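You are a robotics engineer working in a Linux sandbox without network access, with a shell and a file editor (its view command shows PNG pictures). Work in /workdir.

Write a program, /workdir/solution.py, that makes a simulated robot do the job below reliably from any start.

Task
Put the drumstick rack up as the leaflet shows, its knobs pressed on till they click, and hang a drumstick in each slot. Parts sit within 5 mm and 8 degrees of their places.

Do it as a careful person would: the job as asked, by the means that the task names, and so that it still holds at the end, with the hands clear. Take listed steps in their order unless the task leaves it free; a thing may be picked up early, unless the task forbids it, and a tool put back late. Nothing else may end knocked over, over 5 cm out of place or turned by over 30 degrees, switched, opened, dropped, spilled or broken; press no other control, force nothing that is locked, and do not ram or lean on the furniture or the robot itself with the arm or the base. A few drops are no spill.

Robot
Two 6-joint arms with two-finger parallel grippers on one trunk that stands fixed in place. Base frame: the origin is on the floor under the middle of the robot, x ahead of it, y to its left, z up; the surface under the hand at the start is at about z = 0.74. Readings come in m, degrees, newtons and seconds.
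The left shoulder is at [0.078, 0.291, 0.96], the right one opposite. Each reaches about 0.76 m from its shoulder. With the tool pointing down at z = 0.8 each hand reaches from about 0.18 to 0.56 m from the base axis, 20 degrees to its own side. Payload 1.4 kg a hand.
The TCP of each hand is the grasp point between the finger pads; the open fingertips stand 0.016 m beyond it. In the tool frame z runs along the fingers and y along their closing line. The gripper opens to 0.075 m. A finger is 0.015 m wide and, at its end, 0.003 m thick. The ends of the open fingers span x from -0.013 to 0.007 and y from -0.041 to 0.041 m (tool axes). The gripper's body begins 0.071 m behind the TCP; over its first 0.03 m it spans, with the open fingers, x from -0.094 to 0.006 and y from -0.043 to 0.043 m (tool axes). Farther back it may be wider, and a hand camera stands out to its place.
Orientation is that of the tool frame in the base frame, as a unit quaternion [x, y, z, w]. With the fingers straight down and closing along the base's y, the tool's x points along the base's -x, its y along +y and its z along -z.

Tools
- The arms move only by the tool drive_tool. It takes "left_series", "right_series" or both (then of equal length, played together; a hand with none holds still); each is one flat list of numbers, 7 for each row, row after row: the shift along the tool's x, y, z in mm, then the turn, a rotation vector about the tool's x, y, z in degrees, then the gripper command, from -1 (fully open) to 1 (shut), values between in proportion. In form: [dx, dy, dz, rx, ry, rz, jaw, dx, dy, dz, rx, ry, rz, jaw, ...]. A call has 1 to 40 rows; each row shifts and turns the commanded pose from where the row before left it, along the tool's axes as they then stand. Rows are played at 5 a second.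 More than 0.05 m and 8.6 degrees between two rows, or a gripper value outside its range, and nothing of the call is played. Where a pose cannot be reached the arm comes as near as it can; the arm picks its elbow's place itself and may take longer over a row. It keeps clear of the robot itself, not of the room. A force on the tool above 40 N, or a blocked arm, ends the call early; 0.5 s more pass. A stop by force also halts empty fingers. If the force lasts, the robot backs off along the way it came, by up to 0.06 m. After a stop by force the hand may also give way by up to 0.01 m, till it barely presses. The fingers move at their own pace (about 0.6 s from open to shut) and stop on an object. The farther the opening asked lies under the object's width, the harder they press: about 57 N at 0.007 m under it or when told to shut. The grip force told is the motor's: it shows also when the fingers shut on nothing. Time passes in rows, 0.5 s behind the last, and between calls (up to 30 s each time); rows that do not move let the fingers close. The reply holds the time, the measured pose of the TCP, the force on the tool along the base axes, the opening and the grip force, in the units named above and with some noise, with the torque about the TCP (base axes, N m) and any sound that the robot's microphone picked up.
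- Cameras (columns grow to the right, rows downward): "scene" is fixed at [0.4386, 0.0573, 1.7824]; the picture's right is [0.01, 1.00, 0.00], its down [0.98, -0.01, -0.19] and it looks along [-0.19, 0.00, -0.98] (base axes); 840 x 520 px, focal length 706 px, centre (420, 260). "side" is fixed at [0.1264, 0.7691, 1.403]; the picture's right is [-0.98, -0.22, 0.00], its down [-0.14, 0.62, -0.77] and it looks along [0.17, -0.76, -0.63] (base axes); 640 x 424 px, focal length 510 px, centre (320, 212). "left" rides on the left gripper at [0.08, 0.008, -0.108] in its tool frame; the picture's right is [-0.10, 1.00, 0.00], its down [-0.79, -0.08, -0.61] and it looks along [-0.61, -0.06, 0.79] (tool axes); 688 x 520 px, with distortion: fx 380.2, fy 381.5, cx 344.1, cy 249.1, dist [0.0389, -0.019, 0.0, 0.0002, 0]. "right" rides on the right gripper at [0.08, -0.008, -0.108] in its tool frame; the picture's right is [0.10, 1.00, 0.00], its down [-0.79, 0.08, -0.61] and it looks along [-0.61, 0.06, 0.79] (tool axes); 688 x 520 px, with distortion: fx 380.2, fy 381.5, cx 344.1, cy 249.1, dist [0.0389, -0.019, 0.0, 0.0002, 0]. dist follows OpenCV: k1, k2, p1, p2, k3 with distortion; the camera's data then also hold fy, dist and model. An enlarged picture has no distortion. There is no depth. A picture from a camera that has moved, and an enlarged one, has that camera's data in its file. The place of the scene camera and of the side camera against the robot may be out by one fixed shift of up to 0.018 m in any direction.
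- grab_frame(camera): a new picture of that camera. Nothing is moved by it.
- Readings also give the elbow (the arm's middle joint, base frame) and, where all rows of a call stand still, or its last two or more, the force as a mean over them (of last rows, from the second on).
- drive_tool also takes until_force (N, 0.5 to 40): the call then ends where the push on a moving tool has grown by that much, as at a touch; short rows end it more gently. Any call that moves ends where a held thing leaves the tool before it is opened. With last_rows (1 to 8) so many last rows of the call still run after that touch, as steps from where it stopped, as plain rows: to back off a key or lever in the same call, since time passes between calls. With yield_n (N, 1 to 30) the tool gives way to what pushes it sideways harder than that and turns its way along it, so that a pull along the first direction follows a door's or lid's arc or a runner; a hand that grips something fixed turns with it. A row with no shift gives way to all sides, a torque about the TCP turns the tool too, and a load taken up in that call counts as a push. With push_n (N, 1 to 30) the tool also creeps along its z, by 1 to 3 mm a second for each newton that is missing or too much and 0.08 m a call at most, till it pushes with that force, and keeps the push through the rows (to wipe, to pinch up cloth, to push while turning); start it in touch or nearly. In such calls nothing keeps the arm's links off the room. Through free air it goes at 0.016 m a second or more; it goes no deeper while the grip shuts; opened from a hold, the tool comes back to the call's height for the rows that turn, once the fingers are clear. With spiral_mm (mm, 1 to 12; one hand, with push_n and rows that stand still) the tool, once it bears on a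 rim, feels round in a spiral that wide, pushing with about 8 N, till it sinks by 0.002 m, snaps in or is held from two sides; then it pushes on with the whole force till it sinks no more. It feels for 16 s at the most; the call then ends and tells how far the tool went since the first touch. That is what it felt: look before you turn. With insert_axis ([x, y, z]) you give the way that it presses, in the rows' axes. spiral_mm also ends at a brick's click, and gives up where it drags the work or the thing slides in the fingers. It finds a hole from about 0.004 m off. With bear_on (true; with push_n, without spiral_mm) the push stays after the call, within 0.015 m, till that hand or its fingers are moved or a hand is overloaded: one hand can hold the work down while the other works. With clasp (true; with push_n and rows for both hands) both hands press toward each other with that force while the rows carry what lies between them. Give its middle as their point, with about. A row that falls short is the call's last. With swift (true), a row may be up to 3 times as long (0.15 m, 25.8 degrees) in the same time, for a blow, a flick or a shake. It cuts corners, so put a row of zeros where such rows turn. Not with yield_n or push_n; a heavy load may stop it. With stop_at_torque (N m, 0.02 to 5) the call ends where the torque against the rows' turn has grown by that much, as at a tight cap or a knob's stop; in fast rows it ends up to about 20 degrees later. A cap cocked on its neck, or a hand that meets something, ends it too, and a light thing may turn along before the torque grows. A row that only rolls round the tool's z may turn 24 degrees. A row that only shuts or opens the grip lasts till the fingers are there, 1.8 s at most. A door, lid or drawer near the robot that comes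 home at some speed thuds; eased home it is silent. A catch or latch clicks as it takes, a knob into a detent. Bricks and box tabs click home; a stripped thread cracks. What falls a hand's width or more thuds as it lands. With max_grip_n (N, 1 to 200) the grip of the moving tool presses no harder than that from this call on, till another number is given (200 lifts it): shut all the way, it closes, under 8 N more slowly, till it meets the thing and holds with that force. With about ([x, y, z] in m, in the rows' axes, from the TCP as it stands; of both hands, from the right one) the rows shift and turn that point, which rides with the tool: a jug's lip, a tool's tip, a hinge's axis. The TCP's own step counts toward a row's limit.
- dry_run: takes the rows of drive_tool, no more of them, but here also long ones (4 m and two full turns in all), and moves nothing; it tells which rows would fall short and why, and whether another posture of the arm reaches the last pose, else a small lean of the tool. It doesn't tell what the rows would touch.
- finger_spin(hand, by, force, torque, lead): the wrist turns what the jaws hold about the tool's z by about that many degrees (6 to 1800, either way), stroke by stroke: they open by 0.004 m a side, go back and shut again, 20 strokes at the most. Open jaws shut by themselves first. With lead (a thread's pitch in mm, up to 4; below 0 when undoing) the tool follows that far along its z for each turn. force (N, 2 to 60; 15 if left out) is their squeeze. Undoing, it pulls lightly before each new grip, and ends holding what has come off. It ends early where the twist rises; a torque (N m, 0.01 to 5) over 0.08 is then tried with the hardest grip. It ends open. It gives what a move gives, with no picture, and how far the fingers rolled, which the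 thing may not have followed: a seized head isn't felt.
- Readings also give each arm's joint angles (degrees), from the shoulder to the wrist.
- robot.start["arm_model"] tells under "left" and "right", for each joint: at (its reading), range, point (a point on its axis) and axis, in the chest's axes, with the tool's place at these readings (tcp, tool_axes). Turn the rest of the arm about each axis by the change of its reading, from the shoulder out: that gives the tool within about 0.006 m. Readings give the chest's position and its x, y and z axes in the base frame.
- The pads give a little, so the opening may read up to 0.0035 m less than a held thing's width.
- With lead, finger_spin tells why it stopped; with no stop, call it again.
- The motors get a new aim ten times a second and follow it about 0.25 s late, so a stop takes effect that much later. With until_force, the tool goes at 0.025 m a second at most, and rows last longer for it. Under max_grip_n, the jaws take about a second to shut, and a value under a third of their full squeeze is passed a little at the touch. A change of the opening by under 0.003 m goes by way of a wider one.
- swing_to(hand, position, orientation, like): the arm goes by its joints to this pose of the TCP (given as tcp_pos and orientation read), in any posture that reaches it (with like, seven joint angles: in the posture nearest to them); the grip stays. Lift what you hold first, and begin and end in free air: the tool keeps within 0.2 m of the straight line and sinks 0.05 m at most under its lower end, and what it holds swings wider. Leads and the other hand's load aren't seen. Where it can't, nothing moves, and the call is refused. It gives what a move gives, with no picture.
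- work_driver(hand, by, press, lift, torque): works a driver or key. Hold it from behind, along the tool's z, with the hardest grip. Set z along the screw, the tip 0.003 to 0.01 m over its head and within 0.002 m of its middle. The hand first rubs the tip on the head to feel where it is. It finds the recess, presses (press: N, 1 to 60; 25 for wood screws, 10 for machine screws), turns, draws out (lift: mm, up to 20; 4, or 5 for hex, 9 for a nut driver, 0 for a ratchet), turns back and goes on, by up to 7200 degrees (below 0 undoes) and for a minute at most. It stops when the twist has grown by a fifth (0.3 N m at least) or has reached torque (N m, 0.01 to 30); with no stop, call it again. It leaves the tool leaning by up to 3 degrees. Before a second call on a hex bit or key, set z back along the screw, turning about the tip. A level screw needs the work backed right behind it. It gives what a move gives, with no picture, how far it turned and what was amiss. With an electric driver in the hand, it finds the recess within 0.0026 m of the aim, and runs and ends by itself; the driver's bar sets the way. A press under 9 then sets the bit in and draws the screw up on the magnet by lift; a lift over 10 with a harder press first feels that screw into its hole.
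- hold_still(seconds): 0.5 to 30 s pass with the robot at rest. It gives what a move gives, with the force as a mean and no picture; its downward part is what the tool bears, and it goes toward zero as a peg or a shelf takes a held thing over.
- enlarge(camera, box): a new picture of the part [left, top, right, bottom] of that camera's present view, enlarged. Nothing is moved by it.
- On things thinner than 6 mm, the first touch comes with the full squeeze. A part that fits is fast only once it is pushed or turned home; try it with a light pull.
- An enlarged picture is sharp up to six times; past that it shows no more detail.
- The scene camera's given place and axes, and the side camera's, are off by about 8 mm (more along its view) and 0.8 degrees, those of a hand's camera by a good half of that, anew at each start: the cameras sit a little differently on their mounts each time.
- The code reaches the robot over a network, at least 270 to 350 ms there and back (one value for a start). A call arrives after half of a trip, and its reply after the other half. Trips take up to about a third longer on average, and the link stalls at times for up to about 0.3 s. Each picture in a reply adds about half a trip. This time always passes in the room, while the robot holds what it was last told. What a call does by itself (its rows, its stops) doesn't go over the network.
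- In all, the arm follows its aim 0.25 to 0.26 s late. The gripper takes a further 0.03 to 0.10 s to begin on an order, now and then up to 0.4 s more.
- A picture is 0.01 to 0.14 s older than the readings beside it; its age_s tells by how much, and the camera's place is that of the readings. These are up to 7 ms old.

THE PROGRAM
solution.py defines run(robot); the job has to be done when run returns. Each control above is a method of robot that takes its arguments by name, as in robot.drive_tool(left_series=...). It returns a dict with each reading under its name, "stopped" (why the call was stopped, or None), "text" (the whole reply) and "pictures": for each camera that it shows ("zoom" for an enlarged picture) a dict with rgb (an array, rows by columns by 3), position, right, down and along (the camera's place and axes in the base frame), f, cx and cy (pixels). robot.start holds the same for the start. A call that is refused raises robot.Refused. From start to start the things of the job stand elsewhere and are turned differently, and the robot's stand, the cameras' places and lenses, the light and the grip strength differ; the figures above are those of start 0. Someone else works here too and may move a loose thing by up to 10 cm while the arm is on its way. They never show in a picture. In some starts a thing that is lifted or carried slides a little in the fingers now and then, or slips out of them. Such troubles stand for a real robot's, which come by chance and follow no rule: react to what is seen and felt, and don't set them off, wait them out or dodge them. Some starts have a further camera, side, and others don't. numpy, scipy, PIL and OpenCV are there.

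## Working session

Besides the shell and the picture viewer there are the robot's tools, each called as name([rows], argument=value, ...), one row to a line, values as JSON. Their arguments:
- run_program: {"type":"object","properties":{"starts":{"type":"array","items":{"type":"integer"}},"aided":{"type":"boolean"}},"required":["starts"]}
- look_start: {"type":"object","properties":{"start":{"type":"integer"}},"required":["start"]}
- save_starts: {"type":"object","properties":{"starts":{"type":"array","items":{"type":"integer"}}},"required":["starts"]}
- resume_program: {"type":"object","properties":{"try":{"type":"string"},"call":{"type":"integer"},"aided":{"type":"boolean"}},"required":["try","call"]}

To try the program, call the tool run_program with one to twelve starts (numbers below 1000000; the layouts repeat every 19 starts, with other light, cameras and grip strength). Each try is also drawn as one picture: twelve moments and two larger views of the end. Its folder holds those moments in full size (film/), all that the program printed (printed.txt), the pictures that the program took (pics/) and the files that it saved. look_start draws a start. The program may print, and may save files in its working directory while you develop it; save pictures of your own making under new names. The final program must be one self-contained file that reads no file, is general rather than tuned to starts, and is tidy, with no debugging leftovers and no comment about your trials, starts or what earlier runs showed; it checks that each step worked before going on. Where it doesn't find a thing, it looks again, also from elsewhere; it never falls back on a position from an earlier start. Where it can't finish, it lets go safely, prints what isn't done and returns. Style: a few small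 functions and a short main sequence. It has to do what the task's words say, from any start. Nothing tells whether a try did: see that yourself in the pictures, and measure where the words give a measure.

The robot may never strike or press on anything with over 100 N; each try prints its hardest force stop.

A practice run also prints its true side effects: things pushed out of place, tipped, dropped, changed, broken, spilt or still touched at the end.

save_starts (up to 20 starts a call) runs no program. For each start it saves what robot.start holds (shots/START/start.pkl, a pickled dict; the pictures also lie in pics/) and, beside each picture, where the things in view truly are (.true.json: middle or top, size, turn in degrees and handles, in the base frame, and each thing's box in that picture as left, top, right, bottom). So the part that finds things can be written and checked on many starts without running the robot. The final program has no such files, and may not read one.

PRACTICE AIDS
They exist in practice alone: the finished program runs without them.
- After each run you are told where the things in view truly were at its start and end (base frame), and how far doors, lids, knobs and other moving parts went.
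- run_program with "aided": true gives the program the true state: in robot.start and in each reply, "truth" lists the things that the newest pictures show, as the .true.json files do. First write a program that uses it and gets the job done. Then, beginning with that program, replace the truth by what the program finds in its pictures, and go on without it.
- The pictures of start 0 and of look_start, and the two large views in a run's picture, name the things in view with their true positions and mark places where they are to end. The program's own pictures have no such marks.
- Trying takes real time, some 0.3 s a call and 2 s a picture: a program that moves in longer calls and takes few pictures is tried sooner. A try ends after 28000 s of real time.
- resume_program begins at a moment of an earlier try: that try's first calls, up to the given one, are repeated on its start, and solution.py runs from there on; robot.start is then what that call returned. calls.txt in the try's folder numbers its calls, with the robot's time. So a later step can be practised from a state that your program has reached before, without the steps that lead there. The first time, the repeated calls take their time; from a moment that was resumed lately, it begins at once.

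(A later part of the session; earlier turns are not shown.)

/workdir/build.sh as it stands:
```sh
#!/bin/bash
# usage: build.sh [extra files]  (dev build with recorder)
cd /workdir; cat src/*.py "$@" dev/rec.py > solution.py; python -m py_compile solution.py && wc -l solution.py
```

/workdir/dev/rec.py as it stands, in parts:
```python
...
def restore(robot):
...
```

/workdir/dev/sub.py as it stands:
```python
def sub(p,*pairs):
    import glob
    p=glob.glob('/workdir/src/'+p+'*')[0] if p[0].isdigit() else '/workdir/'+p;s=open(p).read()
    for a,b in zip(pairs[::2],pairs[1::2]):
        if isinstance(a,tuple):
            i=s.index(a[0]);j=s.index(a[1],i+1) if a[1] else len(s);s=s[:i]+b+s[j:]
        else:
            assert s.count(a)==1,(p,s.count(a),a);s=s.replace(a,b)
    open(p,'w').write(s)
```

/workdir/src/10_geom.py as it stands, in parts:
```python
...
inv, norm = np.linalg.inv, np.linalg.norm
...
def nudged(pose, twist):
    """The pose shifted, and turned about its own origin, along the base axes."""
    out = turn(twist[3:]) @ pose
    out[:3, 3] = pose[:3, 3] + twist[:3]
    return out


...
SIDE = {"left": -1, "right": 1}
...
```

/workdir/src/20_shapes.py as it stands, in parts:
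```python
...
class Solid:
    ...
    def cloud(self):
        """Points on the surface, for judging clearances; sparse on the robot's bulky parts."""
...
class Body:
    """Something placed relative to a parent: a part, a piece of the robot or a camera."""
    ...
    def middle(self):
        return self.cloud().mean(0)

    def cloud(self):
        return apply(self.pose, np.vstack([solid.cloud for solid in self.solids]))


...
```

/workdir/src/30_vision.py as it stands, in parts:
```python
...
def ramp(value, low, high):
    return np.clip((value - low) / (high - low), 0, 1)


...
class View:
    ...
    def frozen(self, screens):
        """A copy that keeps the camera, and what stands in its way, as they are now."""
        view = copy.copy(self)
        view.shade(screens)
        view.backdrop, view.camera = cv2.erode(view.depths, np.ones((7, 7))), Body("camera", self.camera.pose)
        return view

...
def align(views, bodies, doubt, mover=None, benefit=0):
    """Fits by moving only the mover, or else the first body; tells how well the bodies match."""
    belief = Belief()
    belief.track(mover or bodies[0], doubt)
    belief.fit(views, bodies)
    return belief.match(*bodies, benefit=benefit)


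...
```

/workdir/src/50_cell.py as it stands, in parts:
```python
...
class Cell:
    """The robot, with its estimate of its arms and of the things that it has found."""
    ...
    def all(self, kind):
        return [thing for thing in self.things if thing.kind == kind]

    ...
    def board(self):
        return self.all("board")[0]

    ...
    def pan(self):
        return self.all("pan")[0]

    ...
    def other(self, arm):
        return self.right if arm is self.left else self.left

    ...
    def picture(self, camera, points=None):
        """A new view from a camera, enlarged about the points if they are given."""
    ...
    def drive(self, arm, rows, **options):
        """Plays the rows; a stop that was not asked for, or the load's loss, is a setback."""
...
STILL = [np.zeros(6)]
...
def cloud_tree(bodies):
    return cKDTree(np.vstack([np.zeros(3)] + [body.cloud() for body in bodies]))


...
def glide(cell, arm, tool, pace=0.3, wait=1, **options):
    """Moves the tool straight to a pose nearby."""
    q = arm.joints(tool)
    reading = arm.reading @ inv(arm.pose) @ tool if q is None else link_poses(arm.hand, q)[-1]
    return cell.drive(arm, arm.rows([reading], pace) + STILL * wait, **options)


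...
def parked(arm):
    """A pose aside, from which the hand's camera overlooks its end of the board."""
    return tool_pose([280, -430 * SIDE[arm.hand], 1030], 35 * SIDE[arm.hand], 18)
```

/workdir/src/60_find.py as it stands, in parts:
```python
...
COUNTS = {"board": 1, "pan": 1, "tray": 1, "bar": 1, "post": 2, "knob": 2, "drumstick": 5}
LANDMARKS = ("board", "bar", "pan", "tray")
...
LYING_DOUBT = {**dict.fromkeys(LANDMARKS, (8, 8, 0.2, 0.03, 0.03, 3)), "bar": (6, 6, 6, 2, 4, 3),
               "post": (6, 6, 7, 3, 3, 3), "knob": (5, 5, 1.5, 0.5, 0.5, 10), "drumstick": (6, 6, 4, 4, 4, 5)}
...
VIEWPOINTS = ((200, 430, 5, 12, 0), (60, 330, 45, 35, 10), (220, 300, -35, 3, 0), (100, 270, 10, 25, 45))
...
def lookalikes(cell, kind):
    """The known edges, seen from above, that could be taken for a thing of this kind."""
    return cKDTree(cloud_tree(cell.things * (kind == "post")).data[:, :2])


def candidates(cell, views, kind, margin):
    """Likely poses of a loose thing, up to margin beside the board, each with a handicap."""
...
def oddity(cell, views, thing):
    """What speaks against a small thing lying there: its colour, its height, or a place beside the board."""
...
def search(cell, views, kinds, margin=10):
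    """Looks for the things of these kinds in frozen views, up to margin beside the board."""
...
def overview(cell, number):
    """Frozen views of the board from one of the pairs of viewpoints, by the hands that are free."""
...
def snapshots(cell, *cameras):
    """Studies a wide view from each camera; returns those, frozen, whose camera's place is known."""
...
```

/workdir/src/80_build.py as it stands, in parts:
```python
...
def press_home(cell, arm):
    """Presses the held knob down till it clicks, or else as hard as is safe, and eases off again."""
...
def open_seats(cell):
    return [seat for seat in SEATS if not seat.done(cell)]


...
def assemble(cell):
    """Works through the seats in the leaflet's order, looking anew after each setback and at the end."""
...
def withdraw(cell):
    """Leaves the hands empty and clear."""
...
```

View /workdir/start0/pics/000_scene.png

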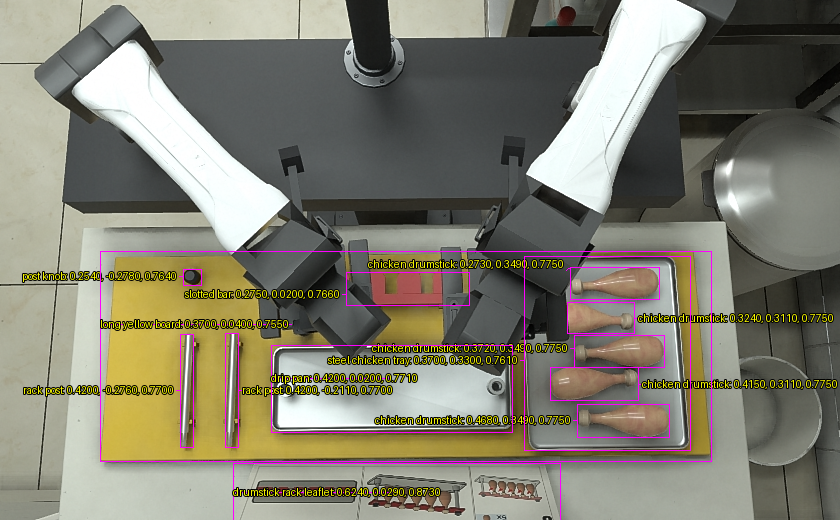

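```bash
cd /workdir; ls runs | tail -30; cat dev/off.py dev/cell.py tmp/surv.py; grep -E "EPISODE|\] (post|drumstick) " tmp/off/s2_015_start16.txt | cut -c1-330; echo; grep -E "EPISODE|\] (post|drumstick) " tmp/off/s2_015_start25.txt | cut -c1-400
```

```text
007_start14
007_start16
007_start2
007_start5
007_start8
008_start0
008_start16
009_start1
009_start12
009_start16
009_start4
010_start0
010_start4
011_start0
011_start12
011_start2
011_start4
012_start0
012_start1
012_start12
012_start16
012_start2
012_start6
014_start1
015_start16
015_start19
015_start20
015_start25
015_start31
015_start4
# offline helper: load the dev build without running it, in tmp/off
import sys,os,pickle,time;os.environ['OMP_NUM_THREADS']=os.environ['OPENBLAS_NUM_THREADS']='1';sys.path.insert(0,'/workdir/dev')
from load import load,pic,mont
os.makedirs('/workdir/tmp/off',exist_ok=True);os.chdir('/workdir/tmp/off')
exec(compile(open('/workdir/solution.py').read(),'/workdir/solution.py','exec'))
_LOG=sys.stdout;cv2.setNumThreads(1)
class Still:
    Refused=Exception
    def __init__(s,i): s.start=pickle.load(open(f'/workdir/shots/{i}/start.pkl','rb'))
    def grab_frame(s,camera): _N[0]+=1; return s.start
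# offline: cell_of(run, stamp) restores a saved cell; parts(room,q) splits the clearance
exec(open('/workdir/dev/off.py').read())
import glob
def cell_of(run,stamp):
    R=load(run);r=[r for _,n,k,r in R if r and 'left_tcp_pos' in r and round(r['time_s']*10)==stamp][-1]
    f=glob.glob(f'/workdir/runs/{run}/cell_{stamp}.pkl');g=glob.glob;glob.glob=lambda p:f
    class Rb: start=r;Refused=Exception
    c=restore(Rb);glob.glob=g;return c
def parts(self,q):
    links = self.arm.true_links(q)
    points, shoulder, elbow = self.points(links), links[0][:3, 3], links[2][:3, 3]
    hand, (x, _, z) = points[:len(self.cloud)], (local := apply(self.to_board, points)).T
    th=self.things.query(points, distance_upper_bound=40)[0]
    P=dict(thf=th[:self.fine].min(),thb=th[self.fine:].min()-4,bo=box_gap(local, (-150, -440, -99), (150, 440, 0)).min(),pt=box_gap(points, *PEDESTAL).min() - 3,pr=box_gap(self.points(link_poses(self.arm.hand, q)), *PEDESTAL).min() - 7,
      lf=(0.866 * (150 - x) + 0.5 * (z + 8)).min(),ot=self.other.query(points[::2], distance_upper_bound=70)[0].min() - 25,
      ua=segment_gap(hand, shoulder, elbow).min() - 60,tu=segment_gap(hand, shoulder, shoulder - 130 * Z).min() - 65,jr=joint_room(q)/3)
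    return {k:round(float(v),1) for k,v in P.items() if v<4}
import sys;A=sys.argv[1:];__name__='x'
exec(open('/workdir/dev/replay.py').read())
Cell.study=_study
for d in A:
    _LOG=open('/workdir/tmp/off/surv_%s.txt'%d,'w');r=Replay(d);t=time.time();c=Cell(_Rec(r));_N[0]=0;_TRUTH.clear()
    try: survey(c)
    except Done: pass
    T={(t['name'],tuple(t['centre'])) for v in _TRUTH.values() for t in v};E=[]
    for b in c.things:
        if b.kind in _MID: E.append((b.kind,min((b.point(0,0,_MID[b.kind][0])-np.array(p)*1000 for n,p in T if n==_MID[b.kind][1]),key=norm)))
    e0=dict(E)['pan'];print(d,len(c.things),'%.0fs'%(time.time()-t),'pan',e0,' '.join('%s %.1f'%(k[0],norm(e-e0)) for k,e in E),'z doubt',max(c.belief.between(b,c.board,b.middle())[2,2]**.5 for b in c.things).round(2),flush=True)
[0 0s] EPISODE 23
[0 0s] post [(0.84, 338, -176, 769, 'K'), (0.75, 337, -111, 769, 'K'), (0.63, 497, -175, 767, ''), (0.58, 338, -110, 769, ''), (0.55, 332, -176, 769, ''), (0.52, 494, -111, 769, ''), (0.28, 418, -30, 754, 'S')]
[0 0s] drumstick [(0.98, 327, 464, 770, 'K'), (0.95, 374, 396, 769, 'K'), (0.91, 408, 463, 772, 'K'), (0.85, 275, 396, 769, 'K'), (0.79, 327, 464, 771, ''), (0.76, 373, 396, 770, ''), (0.75, 465, 396, 772, 'K'), (0.74, 409, 464, 772, ''), (0.58, 464, 396, 772, ''), (0.57, 275, 396, 769, ''), (0.48, 371, 560, 773, ''), (0.4, 420,
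[0 0s] EPISODE 58
[0 0s] post [(0.73, 480, 176, 756, 'K'), (0.55, 339, -106, 773, ''), (0.34, 495, -122, 762, ''), (0.3, 419, 270, 758, 'S'), (0.25, 486, 316, 773, ''), (0.25, 420, 270, 750, 'S'), (0.23, 491, 19, 749, '')]
[0 0s] drumstick [(0.93, 328, 464, 770, 'K'), (0.9, 276, 396, 770, 'K'), (0.88, 375, 396, 770, 'K'), (0.84, 410, 464, 772, 'K'), (0.76, 328, 464, 771, ''), (0.72, 276, 396, 771, ''), (0.69, 374, 396, 771, ''), (0.69, 466, 396, 772, 'K'), (0.69, 410, 464, 772, ''), (0.51, 465, 396, 772, ''), (0.34, 318, 302, 775, ''), (0.16, 363,
[0 0s] EPISODE 99
[0 0s] post [(1.07, 420, 270, 758, 'K'), (0.78, 480, 13, 759, 'K'), (0.73, 420, 270, 758, 'S'), (0.66, 340, -111, 772, ''), (0.64, 420, 270, 758, 'S'), (0.59, 496, -111, 770, ''), (0.26, 502, 64, 776, '')]
[0 0s] drumstick [(0.95, 329, 464, 770, 'K'), (0.89, 277, 396, 770, 'K'), (0.88, 375, 396, 770, 'K'), (0.85, 410, 464, 772, 'K'), (0.78, 328, 464, 771, ''), (0.7, 410, 464, 772, ''), (0.7, 276, 396, 771, ''), (0.69, 466, 396, 772, 'K'), (0.68, 374, 396, 772, ''), (0.48, 466, 396, 772, ''), (0.34, 423, 301, 777, ''), (0.16, 317, 
[0 0s] EPISODE 110
[0 0s] post [(1.05, 420, 270, 758, 'K'), (0.69, 420, 270, 758, 'S'), (0.68, 339, -111, 770, ''), (0.61, 483, 171, 764, 'K'), (0.59, 496, -111, 770, ''), (0.59, 420, 270, 753, 'S'), (0.18, 502, -290, 776, '')]
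[0 0s] drumstick [(0.94, 329, 464, 770, 'K'), (0.9, 277, 396, 770, 'K'), (0.88, 375, 396, 770, 'K'), (0.84, 410, 464, 772, 'K'), (0.76, 328, 464, 771, ''), (0.71, 276, 396, 771, ''), (0.68, 410, 464, 772, ''), (0.68, 375, 396, 771, ''), (0.67, 466, 396, 772, 'K'), (0.46, 466, 396, 772, ''), (0.35, 423, 301, 777, ''), (0.17, 318,
[0 0s] EPISODE 120
[0 0s] post [(1.05, 420, 270, 758, 'K'), (0.71, 420, 270, 758, 'S'), (0.65, 339, -110, 770, ''), (0.63, 420, 270, 758, 'S'), (0.58, 499, -112, 769, ''), (0.3, 346, -111, 741, 'K'), (0.24, 487, 316, 772, '')]
[0 0s] drumstick [(0.94, 329, 464, 770, 'K'), (0.9, 277, 396, 770, 'K'), (0.86, 410, 464, 772, 'K'), (0.85, 375, 396, 770, 'K'), (0.78, 329, 465, 771, ''), (0.71, 277, 396, 771, ''), (0.71, 410, 464, 772, ''), (0.7, 466, 396, 773, 'K'), (0.66, 375, 396, 771, ''), (0.48, 466, 396, 772, ''), (0.36, 423, 300, 777, ''), (0.08, 318, 

[0 0s] EPISODE 21
[0 0s] post [(0.87, 291, -160, 770, 'K'), (0.85, 291, -225, 770, 'K'), (0.67, 290, -225, 770, ''), (0.65, 290, -160, 769, ''), (0.65, 449, -163, 772, ''), (0.58, 450, -226, 769, ''), (0.22, 369, 220, 758, 'S')]
[0 0s] drumstick [(0.93, 277, 414, 773, 'K'), (0.92, 226, 346, 771, 'K'), (0.88, 358, 414, 773, 'K'), (0.82, 324, 346, 771, 'K'), (0.81, 212, 509, 771, 'K'), (0.73, 277, 415, 772, ''), (0.69, 358, 415, 772, ''), (0.66, 414, 346, 774, ''), (0.65, 225, 346, 772, ''), (0.65, 324, 346, 771, ''), (0.61, 214, 507, 773, ''), (0.23, 266, 258, 772, ''), (-0.35, 434, 76, 771, '')]
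[0 0s] EPISODE 63
[0 0s] post [(0.67, 448, -220, 762, 'K'), (0.62, 290, -220, 763, ''), (0.53, 448, -224, 767, ''), (0.26, 369, 220, 758, 'S'), (0.22, 369, -80, 758, 'S'), (0.19, 458, 488, 768, ''), (0.18, 370, 220, 757, 'S')]
[0 0s] drumstick [(0.97, 277, 414, 772, 'K'), (0.94, 358, 414, 772, 'K'), (0.93, 324, 346, 771, 'K'), (0.9, 225, 346, 771, 'K'), (0.8, 212, 509, 771, 'K'), (0.79, 277, 414, 771, ''), (0.75, 323, 346, 772, ''), (0.75, 359, 414, 772, ''), (0.67, 414, 346, 772, ''), (0.65, 225, 345, 771, ''), (0.63, 214, 506, 772, ''), (0.42, 376, 252, 774, ''), (-0.41, 433, 35, 770, '')]
[0 0s] EPISODE 96
[0 0s] post [(1.03, 369, 220, 758, 'K'), (0.7, 370, 220, 758, 'S'), (0.65, 290, -227, 767, ''), (0.6, 370, 220, 762, 'S'), (0.56, 450, -227, 767, ''), (0.37, 291, -221, 764, 'K'), (0.19, 295, 489, 766, '')]
[0 0s] drumstick [(0.96, 277, 414, 772, 'K'), (0.92, 226, 346, 771, 'K'), (0.91, 359, 414, 772, 'K'), (0.89, 324, 346, 771, 'K'), (0.79, 212, 509, 771, 'K'), (0.78, 277, 414, 771, ''), (0.76, 359, 414, 772, ''), (0.72, 323, 346, 772, ''), (0.68, 225, 345, 771, ''), (0.62, 414, 346, 773, ''), (0.62, 214, 506, 772, ''), (0.38, 374, 251, 777, ''), (-0.38, 432, 41, 769, '')]
[0 0s] EPISODE 135
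[0 0s] post [(1.04, 369, 220, 758, 'K'), (1.04, 370, -80, 758, 'K'), (0.71, 369, 220, 758, 'S'), (0.68, 370, -80, 758, 'S'), (0.6, 370, 220, 759, 'S'), (0.59, 370, -80, 759, 'S'), (0.15, 294, 489, 765, '')]
[0 0s] drumstick [(0.95, 277, 414, 772, 'K'), (0.95, 359, 414, 772, 'K'), (0.93, 324, 346, 771, 'K'), (0.91, 226, 346, 771, 'K'), (0.86, 212, 509, 771, 'K'), (0.78, 277, 414, 771, ''), (0.77, 359, 414, 772, ''), (0.73, 324, 346, 771, ''), (0.66, 225, 345, 772, ''), (0.62, 414, 346, 773, ''), (0.6, 214, 506, 773, ''), (0.36, 373, 251, 776, ''), (-0.4, 441, 33, 771, '')]
[0 0s] EPISODE 143
[0 0s] post [(1.05, 370, -80, 758, 'K'), (1.03, 369, 220, 758, 'K'), (0.69, 370, 220, 758, 'S'), (0.69, 370, -80, 758, 'S'), (0.66, 370, -80, 752, 'S'), (0.56, 370, 220, 752, 'S'), (0.23, 423, -67, 767, '')]
[0 0s] drumstick [(0.96, 277, 414, 772, 'K'), (0.95, 324, 346, 771, 'K'), (0.92, 226, 346, 771, 'K'), (0.91, 359, 414, 772, 'K'), (0.88, 212, 509, 771, 'K'), (0.77, 277, 414, 771, ''), (0.77, 359, 414, 772, ''), (0.76, 324, 346, 772, ''), (0.65, 225, 345, 772, ''), (0.63, 415, 346, 772, ''), (0.55, 215, 507, 773, ''), (0.4, 374, 252, 776, ''), (-0.43, 433, 36, 770, '')]
```

```bash
cd /workdir; ls runs/015_start25/ | head -30; cat tmp/mont.py; cd runs/015_start25; python ../../tmp/mont.py /workdir/tmp/m.png 2 800 $(ls v0*.jpg | head -8 | sed -n '1p;2p;4p;6p')
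```

```text
calls.txt
cell_1817.pkl
cell_2316.pkl
cell_2842.pkl
cell_3500.pkl
cell_3961.pkl
cell_4307.pkl
cell_4650.pkl
cell_4994.pkl
cell_608.pkl
film
film.png
log.txt
pics
printed.txt
rec.pkl
solution.py
v004.jpg
v005.jpg
v006.jpg
v008.jpg
v010.jpg
v012.jpg
v014.jpg
v016.jpg
v018.jpg
v020.jpg
v023.jpg
v025.jpg
v029.jpg
import sys,cv2,numpy as np
# usage: mont.py out cols width files...
out,cols,w=sys.argv[1],int(sys.argv[2]),int(sys.argv[3]); fs=sys.argv[4:]
ims=[]
for f in fs:
    im=cv2.imread(f); s=w/im.shape[1]
    im=cv2.resize(im,(w,int(round(im.shape[0]*s))),interpolation=cv2.INTER_AREA if s<1 else cv2.INTER_CUBIC)
    cv2.putText(im,f.split('/')[-1][:-4],(4,14),0,0.5,(0,0,255),1); ims.append(im)
h=max(i.shape[0] for i in ims)
ims=[np.pad(i,((0,h-i.shape[0]),(0,0),(0,0))) for i in ims]
while len(ims)%cols: ims.append(np.zeros_like(ims[0]))
cv2.imwrite(out,np.vstack([np.hstack(ims[i:i+cols]) for i in range(0,len(ims),cols)]))
```

View /workdir/tmp/m.png

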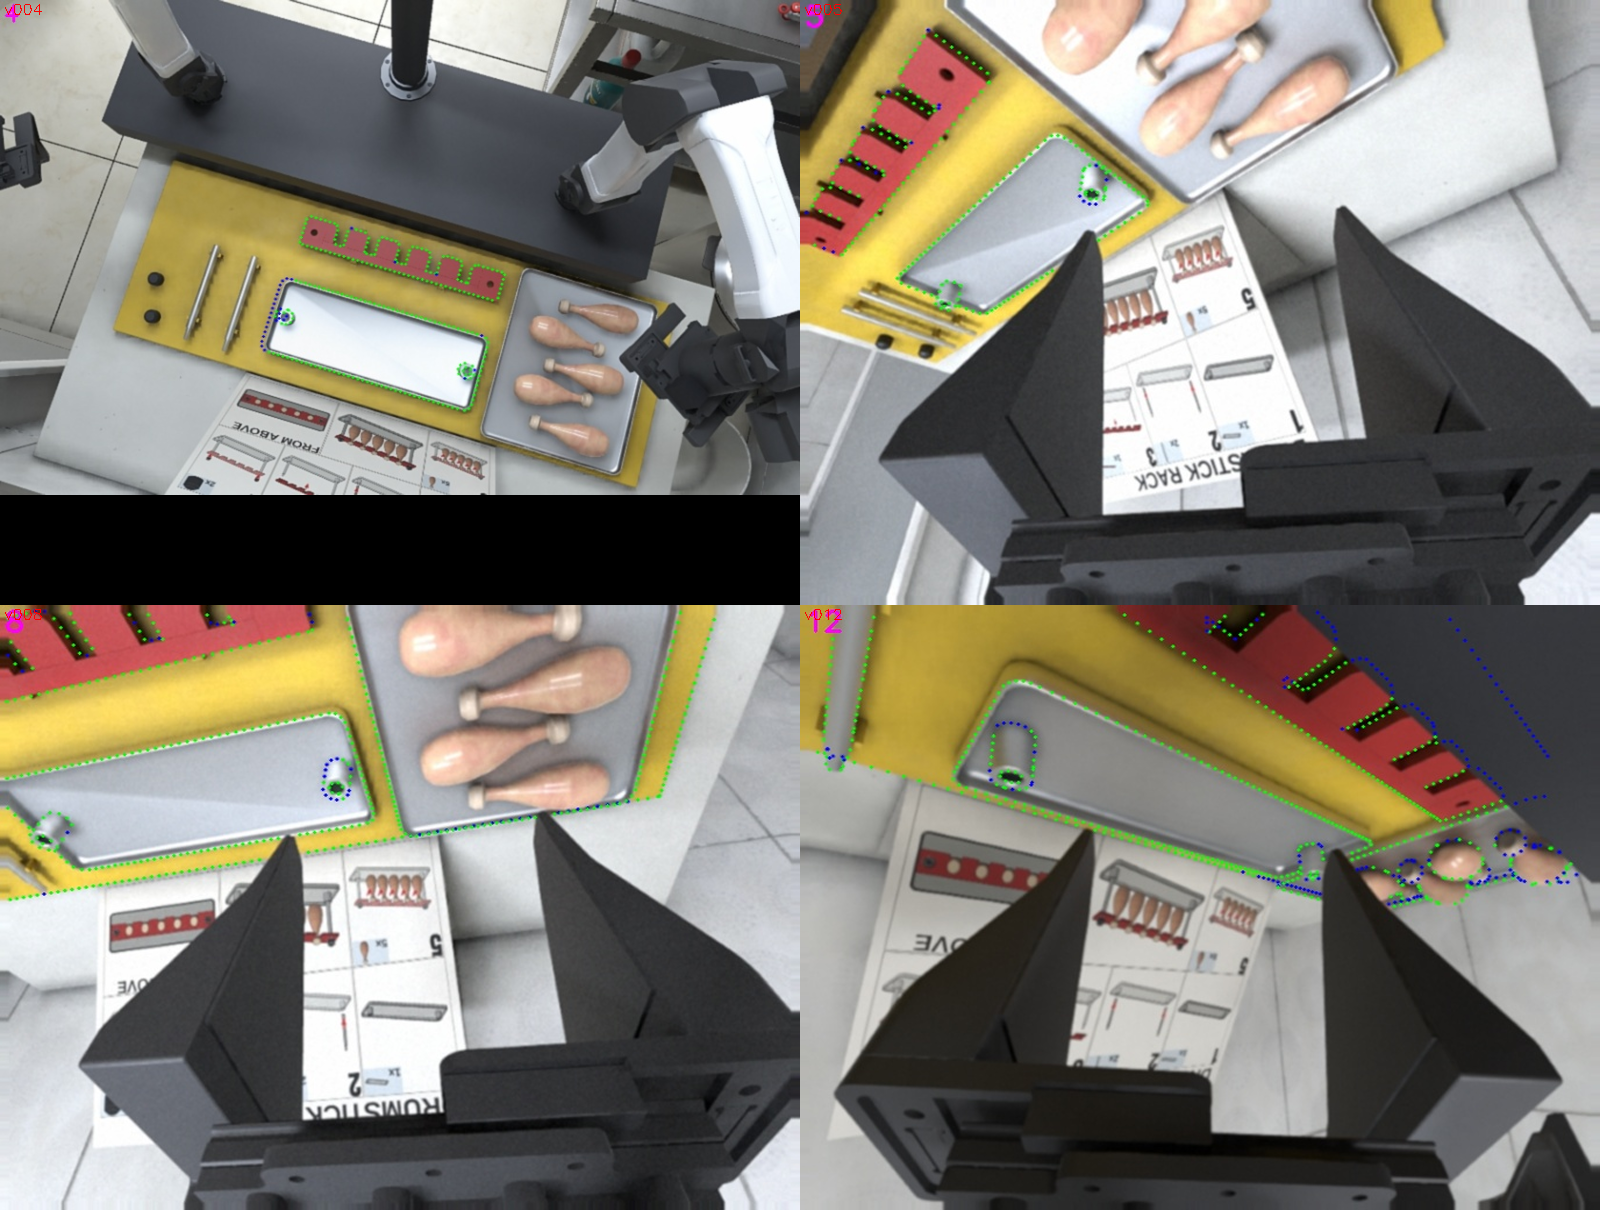

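```bash
cd /workdir; for d in runs/015*; do tail -1 $d/log.txt; done; cat > tmp/e1.py <<'EOF'
import sys;sys.path.insert(0,'/workdir/dev')
from sub import sub
sub('60',
'''    """What speaks against a small thing lying there: its colour, its height, or a place beside the board."""''',
'''    """What speaks against a small thing lying there: its colour, its height or its place."""''',
'''    return 0.1 * beside + 0.25 * (ramp(inside - outside, 0.4, 0.15) + ramp(inside, 0.6, 0.35)
                                  + ramp(abs(cloud[:, 2].min() - 5 + 14 * beside), 10, 20))
''',
'''    mistaken = np.mean(lookalikes(cell, thing.kind).query(thing.cloud()[:, :2])[0] < 8)
    return 0.1 * beside + 0.5 * mistaken + 0.25 * (ramp(inside - outside, 0.4, 0.15) + ramp(inside, 0.6, 0.35)
                                                   + ramp(abs(cloud[:, 2].min() - 5 + 14 * beside), 10, 20))
''',
'''    taken = lookalikes(cell, kind)
''','',
'''        score = align(views, [thing], LYING_DOUBT[kind]) - handicap - oddity(cell, views, thing)
        yield score - np.mean(taken.query(thing.cloud()[:, :2])[0] < 8) / 2, thing, None
''',
'''        yield align(views, [thing], LYING_DOUBT[kind]) - handicap - oddity(cell, views, thing), thing, None
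''',
'''def search_kind(''',
'''def overlap(thing, other):
    return (norm(thing.middle() - other.middle()) < 21
            or np.mean(cloud_tree([other]).query(thing.cloud())[0] < 5) > 0.3)


def search_kind(''',
'''        apart = all(norm(thing.middle() - other.middle()) > 21 for other in cell.all(kind))
''','''        apart = not any(overlap(thing, other) for other in cell.all(kind))
''',
('def survey(cell):','def look_again'),
'''def first_look(cell, attempt):
    """Finds the large things, each attempt from other places; tells whether board and pan are among them."""
    cell.drive(cell.left, STILL)
    for arm in cell.arms:
        glide(cell, arm, nudged(parked(arm), attempt * np.r_[20, 0, 25, 0, 0, -12 * SIDE[arm.hand]]), pace=0.7)
    views = [cell.picture(cell.scene).frozen(cell.limbs)]
    cell.things += [Body("board", pose) for pose, _ in candidates(cell, views, "board", 0)][:1]
    for kind in ("bar", "pan"):
        search_kind(cell, views, kind, 50 + 80 * attempt)
    cell.things = cell.all("bar") + cell.all("pan")
    views = snapshots(cell, *cell.wide)
    search(cell, views[1:] or views, LANDMARKS, 10 + 80 * attempt)
    return cell.all("board") and cell.all("pan")


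def all_found(cell):
    return len(cell.things) == sum(COUNTS.values())


def survey(cell):
    """Finds the small things, and learns the arms' errors by looking in several postures."""
    views = snapshots(cell, *cell.wide)
    for number in range(len(VIEWPOINTS)):
        with contextlib.suppress(Setback):
            views += overview(cell, number)
        if not all_found(cell):
            search(cell, views, COUNTS)
    cell.fixtures = [Body(thing.kind + " holder", thing.pose) for thing in cell.all("post") + cell.all("bar")]


''',
'''        if len(cell.things) == sum(COUNTS.values()):
            break''','''        if all_found(cell):
            break''')
sub('80','setbacks[seat] > 4','setbacks[seat] > 6',
('def run(robot):',''),
'''def run(robot):
    if cell := restore(robot): return assemble(cell), withdraw(cell), print(open_seats(cell)) #DEV
    for attempt in range(3):
        cell = Cell(robot)
        if first_look(cell, attempt):
            survey(cell)
            assemble(cell)
            withdraw(cell)
            break
    for seat in open_seats(cell):
        print(f"Not done: the {seat.name}")
''')
EOF
python tmp/e1.py; ./build.sh; cat dev/replay.py
```

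```text
[136 432s] real 647 s {'drive_tool': [80, 388.9], 'grab_frame': [48, 70.7], 'enlarge': [8, 10.1]} cpu 115
[494 1482s] real 2600 s {'drive_tool': [298, 1474.2], 'grab_frame': [174, 230.4], 'enlarge': [22, 29.9]} cpu 782
[147 447s] real 684 s {'drive_tool': [88, 424.1], 'grab_frame': [54, 73.4], 'enlarge': [5, 6.6]} cpu 122
[161 513s] real 794 s {'drive_tool': [96, 492.5], 'grab_frame': [58, 84.6], 'enlarge': [7, 10.8]} cpu 139
[402 916s] real 1454 s {'drive_tool': [235, 978.8], 'grab_frame': [143, 205.4], 'enlarge': [24, 35.7]} cpu 174
[389 913s] real 1425 s {'drive_tool': [232, 986.2], 'grab_frame': [138, 184.5], 'enlarge': [19, 25.8]} cpu 175
1768 solution.py
# replays a recorded try through the present build, whatever the arguments: python dev/replay.py RUN [last call]
exec(open('/workdir/dev/off.py').read())
class Done(BaseException): pass
class Replay:
    class Refused(Exception): pass
    def __init__(s,d,last=10**9):
        s.R=[r for r in load(d) if r[3] is not None];s.k=1;s.last=last;s.start=s.un(s.R[0][3]);s.prev=s.start
    def un(s,r): return {**r,'pictures':{c:pic(r,c) for c in r['pictures']}}
    def drive_tool(s,**k):
        if s.k>=len(s.R) or s.k>s.last: raise Done
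        if s.R[s.k][0]=='drive_tool': s.prev=s.un(s.R[s.k][3]);s.k+=1
        _N[0]=s.k-1;return s.prev
    def grab_frame(s,camera,box=None):
        if camera=='scene' and s.R[s.k-1][2].get('camera')=='scene': return s.un(s.R[s.k-1][3])
        while s.k<len(s.R) and not(s.R[s.k][2].get('camera')==camera and ('box' in s.R[s.k][2])==(box is not None)):
            if s.R[s.k][0]=='drive_tool':
                s.prev=s.un(s.R[s.k][3])
                for a in CELL[0].arms: a.read(s.prev)
            s.k+=1
        if s.k>=len(s.R) or s.k>s.last: raise Done
        s.k+=1;_N[0]=s.k-1;return s.un(s.R[s.k-1][3])
    enlarge=grab_frame
CELL=[None];_ci=Cell.__init__
def _init(c,r): CELL[0]=c;_ci(c,r)
Cell.__init__=_init
def replay(d,last=10**9):
    os.system('rm -f v*.jpg')
    try: run(Replay(d,last))
    except Done: pass
    return CELL[0]
if __name__=='__main__':
    c=replay(sys.argv[1],*map(int,sys.argv[2:]))
    print([(t.kind[:4],*t.point().round(1).tolist()) for t in c.things])
def resume(d,call,last=10**9):
    """offline: restore the cell saved at that call, and replay the recorded replies from there"""
    r=Replay(d,last);r.start=r.prev=r.un(r.R[call][3]);r.k=call+1;_N[0]=call
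    c=CELL[0]=restore(r);c.robot=_Rec(r);return c
```

```bash
cd /workdir; cat > tmp/e1.py <<'EOF'
import sys;sys.path.insert(0,'/workdir/dev')
from sub import sub
sub('60',
'"""Finds the large things, each attempt from other places; tells whether board and pan are among them."""',
'"""Finds the large things, each attempt from other places; returns the views if they show board and pan."""',
'''    return cell.all("board") and cell.all("pan")
''','''    return views if cell.all("board") and cell.all("pan") else []
''',
'def survey(cell):','def survey(cell, views):',
'''postures."""
    views = snapshots(cell, *cell.wide)
''','''postures."""
''')
sub('80','''        if first_look(cell, attempt):
            survey(cell)''','''        if views := first_look(cell, attempt):
            survey(cell, views)''')
sub('tmp/surv.py','try: survey(c)','try: r.k=1;c.drive=lambda *a,d=c.drive,**k:None if a[1] is STILL else d(*a,**k);survey(c,first_look(c,0))')
EOF
python tmp/e1.py; ./build.sh; (timeout 500 python tmp/surv.py 015_start25 015_start20 015_start16 015_start19 &  timeout 500 python tmp/surv.py 015_start31 015_start4 012_start1 012_start2; wait) 2>&1 | tail -20
```

```text
1767 solution.py
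015_start31 13 16s pan [-1.64 -0.78  0.51] p 0.0 b 0.6 p 2.1 p 1.7 k 2.0 k 1.8 d 0.8 d 1.7 d 2.2 d 1.6 d 1.8 z doubt 1.46
015_start25 13 17s pan [-0.93 -0.02 -0.83] p 0.0 b 1.1 p 1.8 p 0.5 k 3.6 k 2.4 d 0.8 d 0.7 d 1.6 d 0.8 d 1.3 z doubt 2.37
015_start4 13 14s pan [-2.04 -0.61  0.25] p 0.0 b 0.3 p 1.7 p 0.8 k 2.4 k 0.6 d 1.2 d 0.8 d 1.4 d 1.0 d 1.9 z doubt 1.42
015_start20 13 32s pan [-1.12 -0.98 -0.26] p 0.0 b 1.3 p 3.9 p 1.6 k 2.4 k 1.5 d 2.9 d 4.6 d 3.2 d 1.8 d 2.5 z doubt 2.44
015_start16 13 14s pan [-3.03 -0.68 -0.74] p 0.0 b 0.4 p 0.9 p 0.8 k 1.5 k 1.5 d 1.1 d 2.0 d 1.5 d 1.9 d 1.4 z doubt 1.46
012_start1 12 38s pan [-2.18 -0.13 -0.06] p 0.0 b 1.3 p 2.8 p 4.6 k 2.5 d 4.3 d 2.5 d 2.5 d 2.1 d 3.1 z doubt 2.95
015_start19 13 13s pan [-0.39 -1.68  0.57] p 0.0 b 0.7 p 1.0 p 1.2 k 1.0 k 2.2 d 2.0 d 2.7 d 2.2 d 2.2 d 1.9 z doubt 1.1
012_start2 13 14s pan [-2.57  1.    1.01] p 0.0 b 0.4 p 1.8 p 0.9 k 1.6 k 2.4 d 1.0 d 1.2 d 0.8 d 1.2 d 1.6 z doubt 1.17
```

```bash
cd /workdir; (DROP=2,7 timeout 560 python dev/mock.py 0 & timeout 560 python dev/mock.py 1; wait) 2>&1 | tail -20; grep -hE "SETB|near miss|joint limit|Traceback" tmp/off/log0.txt tmp/off/log1.txt | head -30
```

```text
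Setback: the knob is not where it should be
Setback: the knob is not where it should be
Setback: the knob is not where it should be
1 calls 423 sim s 957 [('bar', 0, 0, 144), ('post', 0, -150, 4), ('post', 0, 150, 4), ('knob', 0, -150, 153), ('knob', 0, 150, 153), ('drum', 0, 53, 159), ('drum', 0, -106, 159), ('drum', 0, -53, 159), ('drum', 0, 0, 159), ('drum', 0, 106, 159)]
Setback: the post slipped out of the fingers
Setback: the drumstick slipped out of the fingers
0 calls 358 sim s 810 [('bar', 0, 0, 144), ('post', 0, -150, 4), ('post', 0, 150, 4), ('knob', 0, 150, 153), ('knob', 0, -150, 153), ('drum', 0, 106, 159), ('drum', 0, -106, 159), ('drum', 0, -53, 159), ('drum', 0, 53, 159), ('drum', 0, 0, 159)]
[30 72s] MOCK near miss right 0.4
[60 140s] MOCK near miss right 0.0
[61 144s] SETBACK the post slipped out of the fingers
[78 185s] MOCK near miss right 1.7
[79 189s] MOCK near miss right 0.6
[105 240s] MOCK near miss left 0.2
[133 301s] MOCK near miss left 0.5
[165 360s] MOCK near miss right 0.1
[197 431s] MOCK near miss left 1.8
[198 435s] MOCK near miss left 0.3
[199 442s] SETBACK the drumstick slipped out of the fingers
[216 487s] MOCK near miss left 0.8
[217 491s] MOCK near miss left 0.2
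[244 553s] MOCK near miss left 0.7
[245 556s] MOCK near miss left 0.2
[260 590s] MOCK near miss left 1.4
[263 592s] MOCK near miss left 1.4
[273 615s] MOCK near miss left 0.2
[292 659s] MOCK near miss left 1.8
[302 681s] MOCK near miss left 0.1
[316 709s] MOCK near miss left 1.5
[319 711s] MOCK near miss left 1.9
[329 734s] MOCK near miss left 0.2
[30 70s] MOCK near miss right 0.6
[60 137s] MOCK near miss right 0.3
[86 192s] MOCK near miss left 0.3
[117 264s] MOCK near miss left 0.3
[141 319s] SETBACK the knob is not where it should be
[168 384s] SETBACK the knob is not where it should be
[195 449s] SETBACK the knob is not where it should be
```

```bash
cd /workdir; awk -F'[][ ]' '$2>=126 && $2<=215' tmp/off/log1.txt | grep -vE "\] (board|pan|tray|bar|post|drumstick) " | cut -c1-210 | head -60
```

```text
[128 297s]   study ['right', 'right'] boar:0.45 tray:0.79 bar:0.79 post:0.15 knob:0.65 drum:0.90 drum:0.48 drum:0.10 drum:0.02 drum:0.65 L[-0.1, 0.0, -0.1] R[-0.2, -0.1, -0.5] 0.4s
[128 297s]      err GRIP [0.2, -0.0, -0.2, -0.1, -0.1, -0.0]
[128 297s] strayed? knob 0.65 0.65 [ 0.2   0.01  0.08 -0.03 -0.21  0.02] 
[128 297s] strayed? pan 0.56 0.56 [-0.04  0.16 -0.02 -0.    0.   -0.02] 
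[128 297s] doubt knob [0.71 0.58 0.28]
[128 297s] watch right from [  47.77 -244.73   73.65]
[131 301s]   study ['right', 'right'] boar:0.47 tray:0.80 bar:0.79 post:0.15 knob:0.64 drum:0.90 drum:0.46 drum:0.10 drum:0.03 drum:0.66 L[-0.0, 0.0, -0.0] R[-0.0, -0.0, -0.0] 0.5s
[131 301s]      err GRIP [0.2, -0.0, -0.2, -0.1, -0.2, -0.1]
[131 301s] strayed? knob 0.64 0.64 [-0.15  0.01 -0.07 -0.12 -0.4  -0.07] 
[131 301s] strayed? pan 0.56 0.56 [ 0.04  0.12 -0.02 -0.    0.    0.02] 
[132 305s] guide [ 0.  0. 20.] [-0.13 -0.02 -0.04 -0.    0.03 -0.  ] F [0 0 0]
[134 305s]   study ['left', 'right'] boar:0.70 pan:0.93 tray:0.91 bar:0.87 post:0.11 knob:0.70 drum:0.83 drum:0.75 drum:0.23 drum:0.35 drum:0.66 L[0.1, 0.0, -0.1] R[0.0, -0.0, -0.0] 0.3s
[134 305s]      err GRIP [0.2, -0.0, -0.2, -0.2, -0.2, -0.1]
[134 305s] strayed? knob 0.7 0.7 [-0.02  0.03  0.   -0.28  0.14 -0.09] 
[134 305s] doubt knob [0.61 0.44 0.29]
[135 309s] guide [ 0.   0.  13.5] [-0.13 -0.02 -0.04 -0.    0.03 -0.  ] F [0 0 0]
[136 311s] guide [0. 0. 4.] [-0.14 -0.02 -0.05 -0.    0.03 -0.  ] F [0 0 0]
[137 313s]    reply drive_tool {'heard': 'snap'}
[137 313s] press [0 0 0]
[139 313s]   study ['left', 'right'] boar:0.69 pan:0.92 tray:0.91 bar:0.89 post:0.03 knob:0.13 drum:0.83 drum:0.76 drum:0.23 drum:0.31 drum:0.66 L[-0.0, -0.0, -0.0] R[0.0, -0.0, -0.0] 0.3s
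[139 313s]      err GRIP [0.2, -0.0, -0.2, -0.2, -0.2, -0.1]
[139 313s] strayed? knob 0.13 0.2 [ 2.16 -2.99 -6.53 -0.    9.56 -0.24] 
[140 317s] guide [ 0.   0.  13.5] [-0.13 -0.02 -0.04 -0.    0.03 -0.  ] F [0 0 0]
[140 317s] guide [ 0.  0. 20.] [-0.14 -0.01 -6.54 -0.    0.03 -0.  ] F [0 0 0]
[141 319s] guide [ 0.  0. 36.] [-0.13 -0.02 -0.03 -0.    0.03 -0.  ] F [0 0 0]
[141 319s] SETBACK the knob is not where it should be
[144 333s]   study ['scene'] boar:0.94 pan:0.86 tray:0.90 bar:0.96 post:0.58 post:0.17 knob:0.57 drum:0.79 drum:0.85 drum:0.85 drum:0.84 drum:0.73 L[0.3, 0.0, -0.0] R[0.0, 0.0, 0.0] 0.3s
[144 333s]      err GRIP [0.2, -0.0, -0.2, -0.2, -0.2, -0.1]
[146 340s]   study ['right'] boar:0.81 pan:0.93 tray:0.82 bar:0.92 post:0.68 post:0.80 knob:0.45 drum:0.58 drum:0.62 L[-0.0, 0.0, -0.0] R[0.1, 0.1, 0.2] 0.3s
[146 340s]      err GRIP [0.2, -0.0, -0.2, -0.2, -0.2, -0.1]
[146 340s] knob [(1.02, 245, -304, 754, 'K'), (0.68, 245, -304, 753, ''), (0.53, 244, -303, 773, ''), (0.45, 236, -308, 764, ''), (-0.05, 369, 219, 907, 'S'), (-0.05, 369, -81, 907, 'S'), (-0.15, 369, 219, 907,
[147 342s] SAVED call 147
[149 350s]   study ['left'] knob:0.67 boar:0.79 pan:0.93 tray:0.91 bar:0.92 drum:0.84 drum:0.50 drum:0.70 drum:0.42 L[0.0, 0.0, -0.1] R[-0.0, 0.0, 0.0] 0.2s
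[149 350s]      err GRIP [0.2, -0.1, -0.2, -0.2, 0.3, -0.1]
[149 350s] strayed? knob 0.67 0.67 [-0.1  -0.03  0.11 -0.05  0.16 -0.05] 
[149 350s] doubt knob [0.78 0.91 1.61]
[149 350s] watch right from [-188.06 -163.73   73.65]
[152 354s]   study ['right', 'right'] post:0.88 knob:0.53 boar:0.18 tray:0.76 bar:0.94 drum:0.56 drum:0.76 L[0.0, -0.1, -0.1] R[-0.1, -0.1, -0.1] 0.3s
[152 354s]      err GRIP [0.3, -0.1, -0.3, -0.1, 0.1, -0.0]
[152 354s] strayed? knob 0.52 0.55 [ 0.16  0.09 -0.02  0.31 -0.47  0.26] 
[152 354s] strayed? pan 0.94 0.94 [ 0.04  0.02 -0.01 -0.   -0.    0.01] 
[152 354s] doubt knob [0.66 0.66 0.29]
[152 354s] watch right from [  47.77 -244.73   73.65]
[155 362s]   study ['right', 'right'] post:0.16 knob:0.64 boar:0.45 tray:0.79 bar:0.78 drum:0.46 drum:0.09 drum:0.02 drum:0.64 drum:0.91 L[-0.0, 0.0, -0.1] R[-0.2, 0.1, -0.4] 0.7s
[155 362s]      err GRIP [0.3, -0.1, -0.3, -0.2, -0.1, -0.0]
[155 362s] strayed? knob 0.64 0.64 [ 0.35 -0.01  0.13 -0.04 -0.18  0.04] 
[155 362s] strayed? pan 0.55 0.55 [ 0.03  0.02  0.02 -0.    0.    0.01] 
[155 362s] doubt knob [0.56 0.54 0.25]
[155 362s] watch right from [  47.77 -244.73   73.65]
[158 365s]   study ['right', 'right'] post:0.15 knob:0.65 boar:0.46 tray:0.80 bar:0.78 drum:0.45 drum:0.08 drum:0.03 drum:0.66 drum:0.90 L[-0.0, -0.0, 0.0] R[0.0, -0.0, 0.0] 0.5s
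[158 365s]      err GRIP [0.3, -0.1, -0.3, -0.2, -0.2, -0.0]
[158 365s] strayed? knob 0.65 0.65 [ 0.11 -0.01  0.05 -0.01 -0.14  0.04] 
[158 365s] strayed? pan 0.56 0.56 [-0.06  0.06 -0.02 -0.    0.   -0.01] 
[159 370s] guide [ 0.  0. 20.] [-0.14 -0.02 -0.04 -0.    0.03 -0.  ] F [0 0 0]
[161 370s]   study ['left', 'right'] post:0.11 knob:0.71 boar:0.69 pan:0.93 tray:0.91 bar:0.87 drum:0.75 drum:0.22 drum:0.36 drum:0.66 drum:0.81 L[0.0, 0.0, 0.0] R[-0.0, -0.0, -0.0] 0.6s
[161 370s]      err GRIP [0.3, -0.1, -0.3, -0.2, -0.2, -0.1]
[161 370s] strayed? knob 0.71 0.68 [-0.03  0.04  0.01 -0.11  0.07 -0.01] 
[161 370s] doubt knob [0.45 0.4  0.27]
[162 374s] guide [ 0.   0.  13.5] [-0.13 -0.02 -0.05 -0.    0.03  0.  ] F [0 0 0]
[163 376s] guide [0. 0. 4.] [-0.14 -0.02 -0.05 -0.    0.03  0.  ] F [0 0 0]
```

```bash
cd /workdir; cat > tmp/e1.py <<'EOF'
import sys;sys.path.insert(0,'/workdir/dev')
from sub import sub
sub('80',
'''    """Presses the held knob down till it clicks, or else as hard as is safe, and eases off again."""''',
'''    """Presses the held knob down, no harder than is safe, and eases off; tells whether it clicked."""''',
'''arm.force[2] / 4) @ arm.pose, pace=0.1)
''','''arm.force[2] / 4) @ arm.pose, pace=0.1)
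    return bool(cell.sounds)
''',
'''        if seat.kind == "knob":
            press_home(cell, arm)
''','''        if seat.kind == "knob" and press_home(cell, arm):
            return
''',
'''seat.kind == "knob" and not cell.sounds and''','''seat.kind == "knob" and''')
EOF
python tmp/e1.py; ./build.sh
```

```text
1768 solution.py
```

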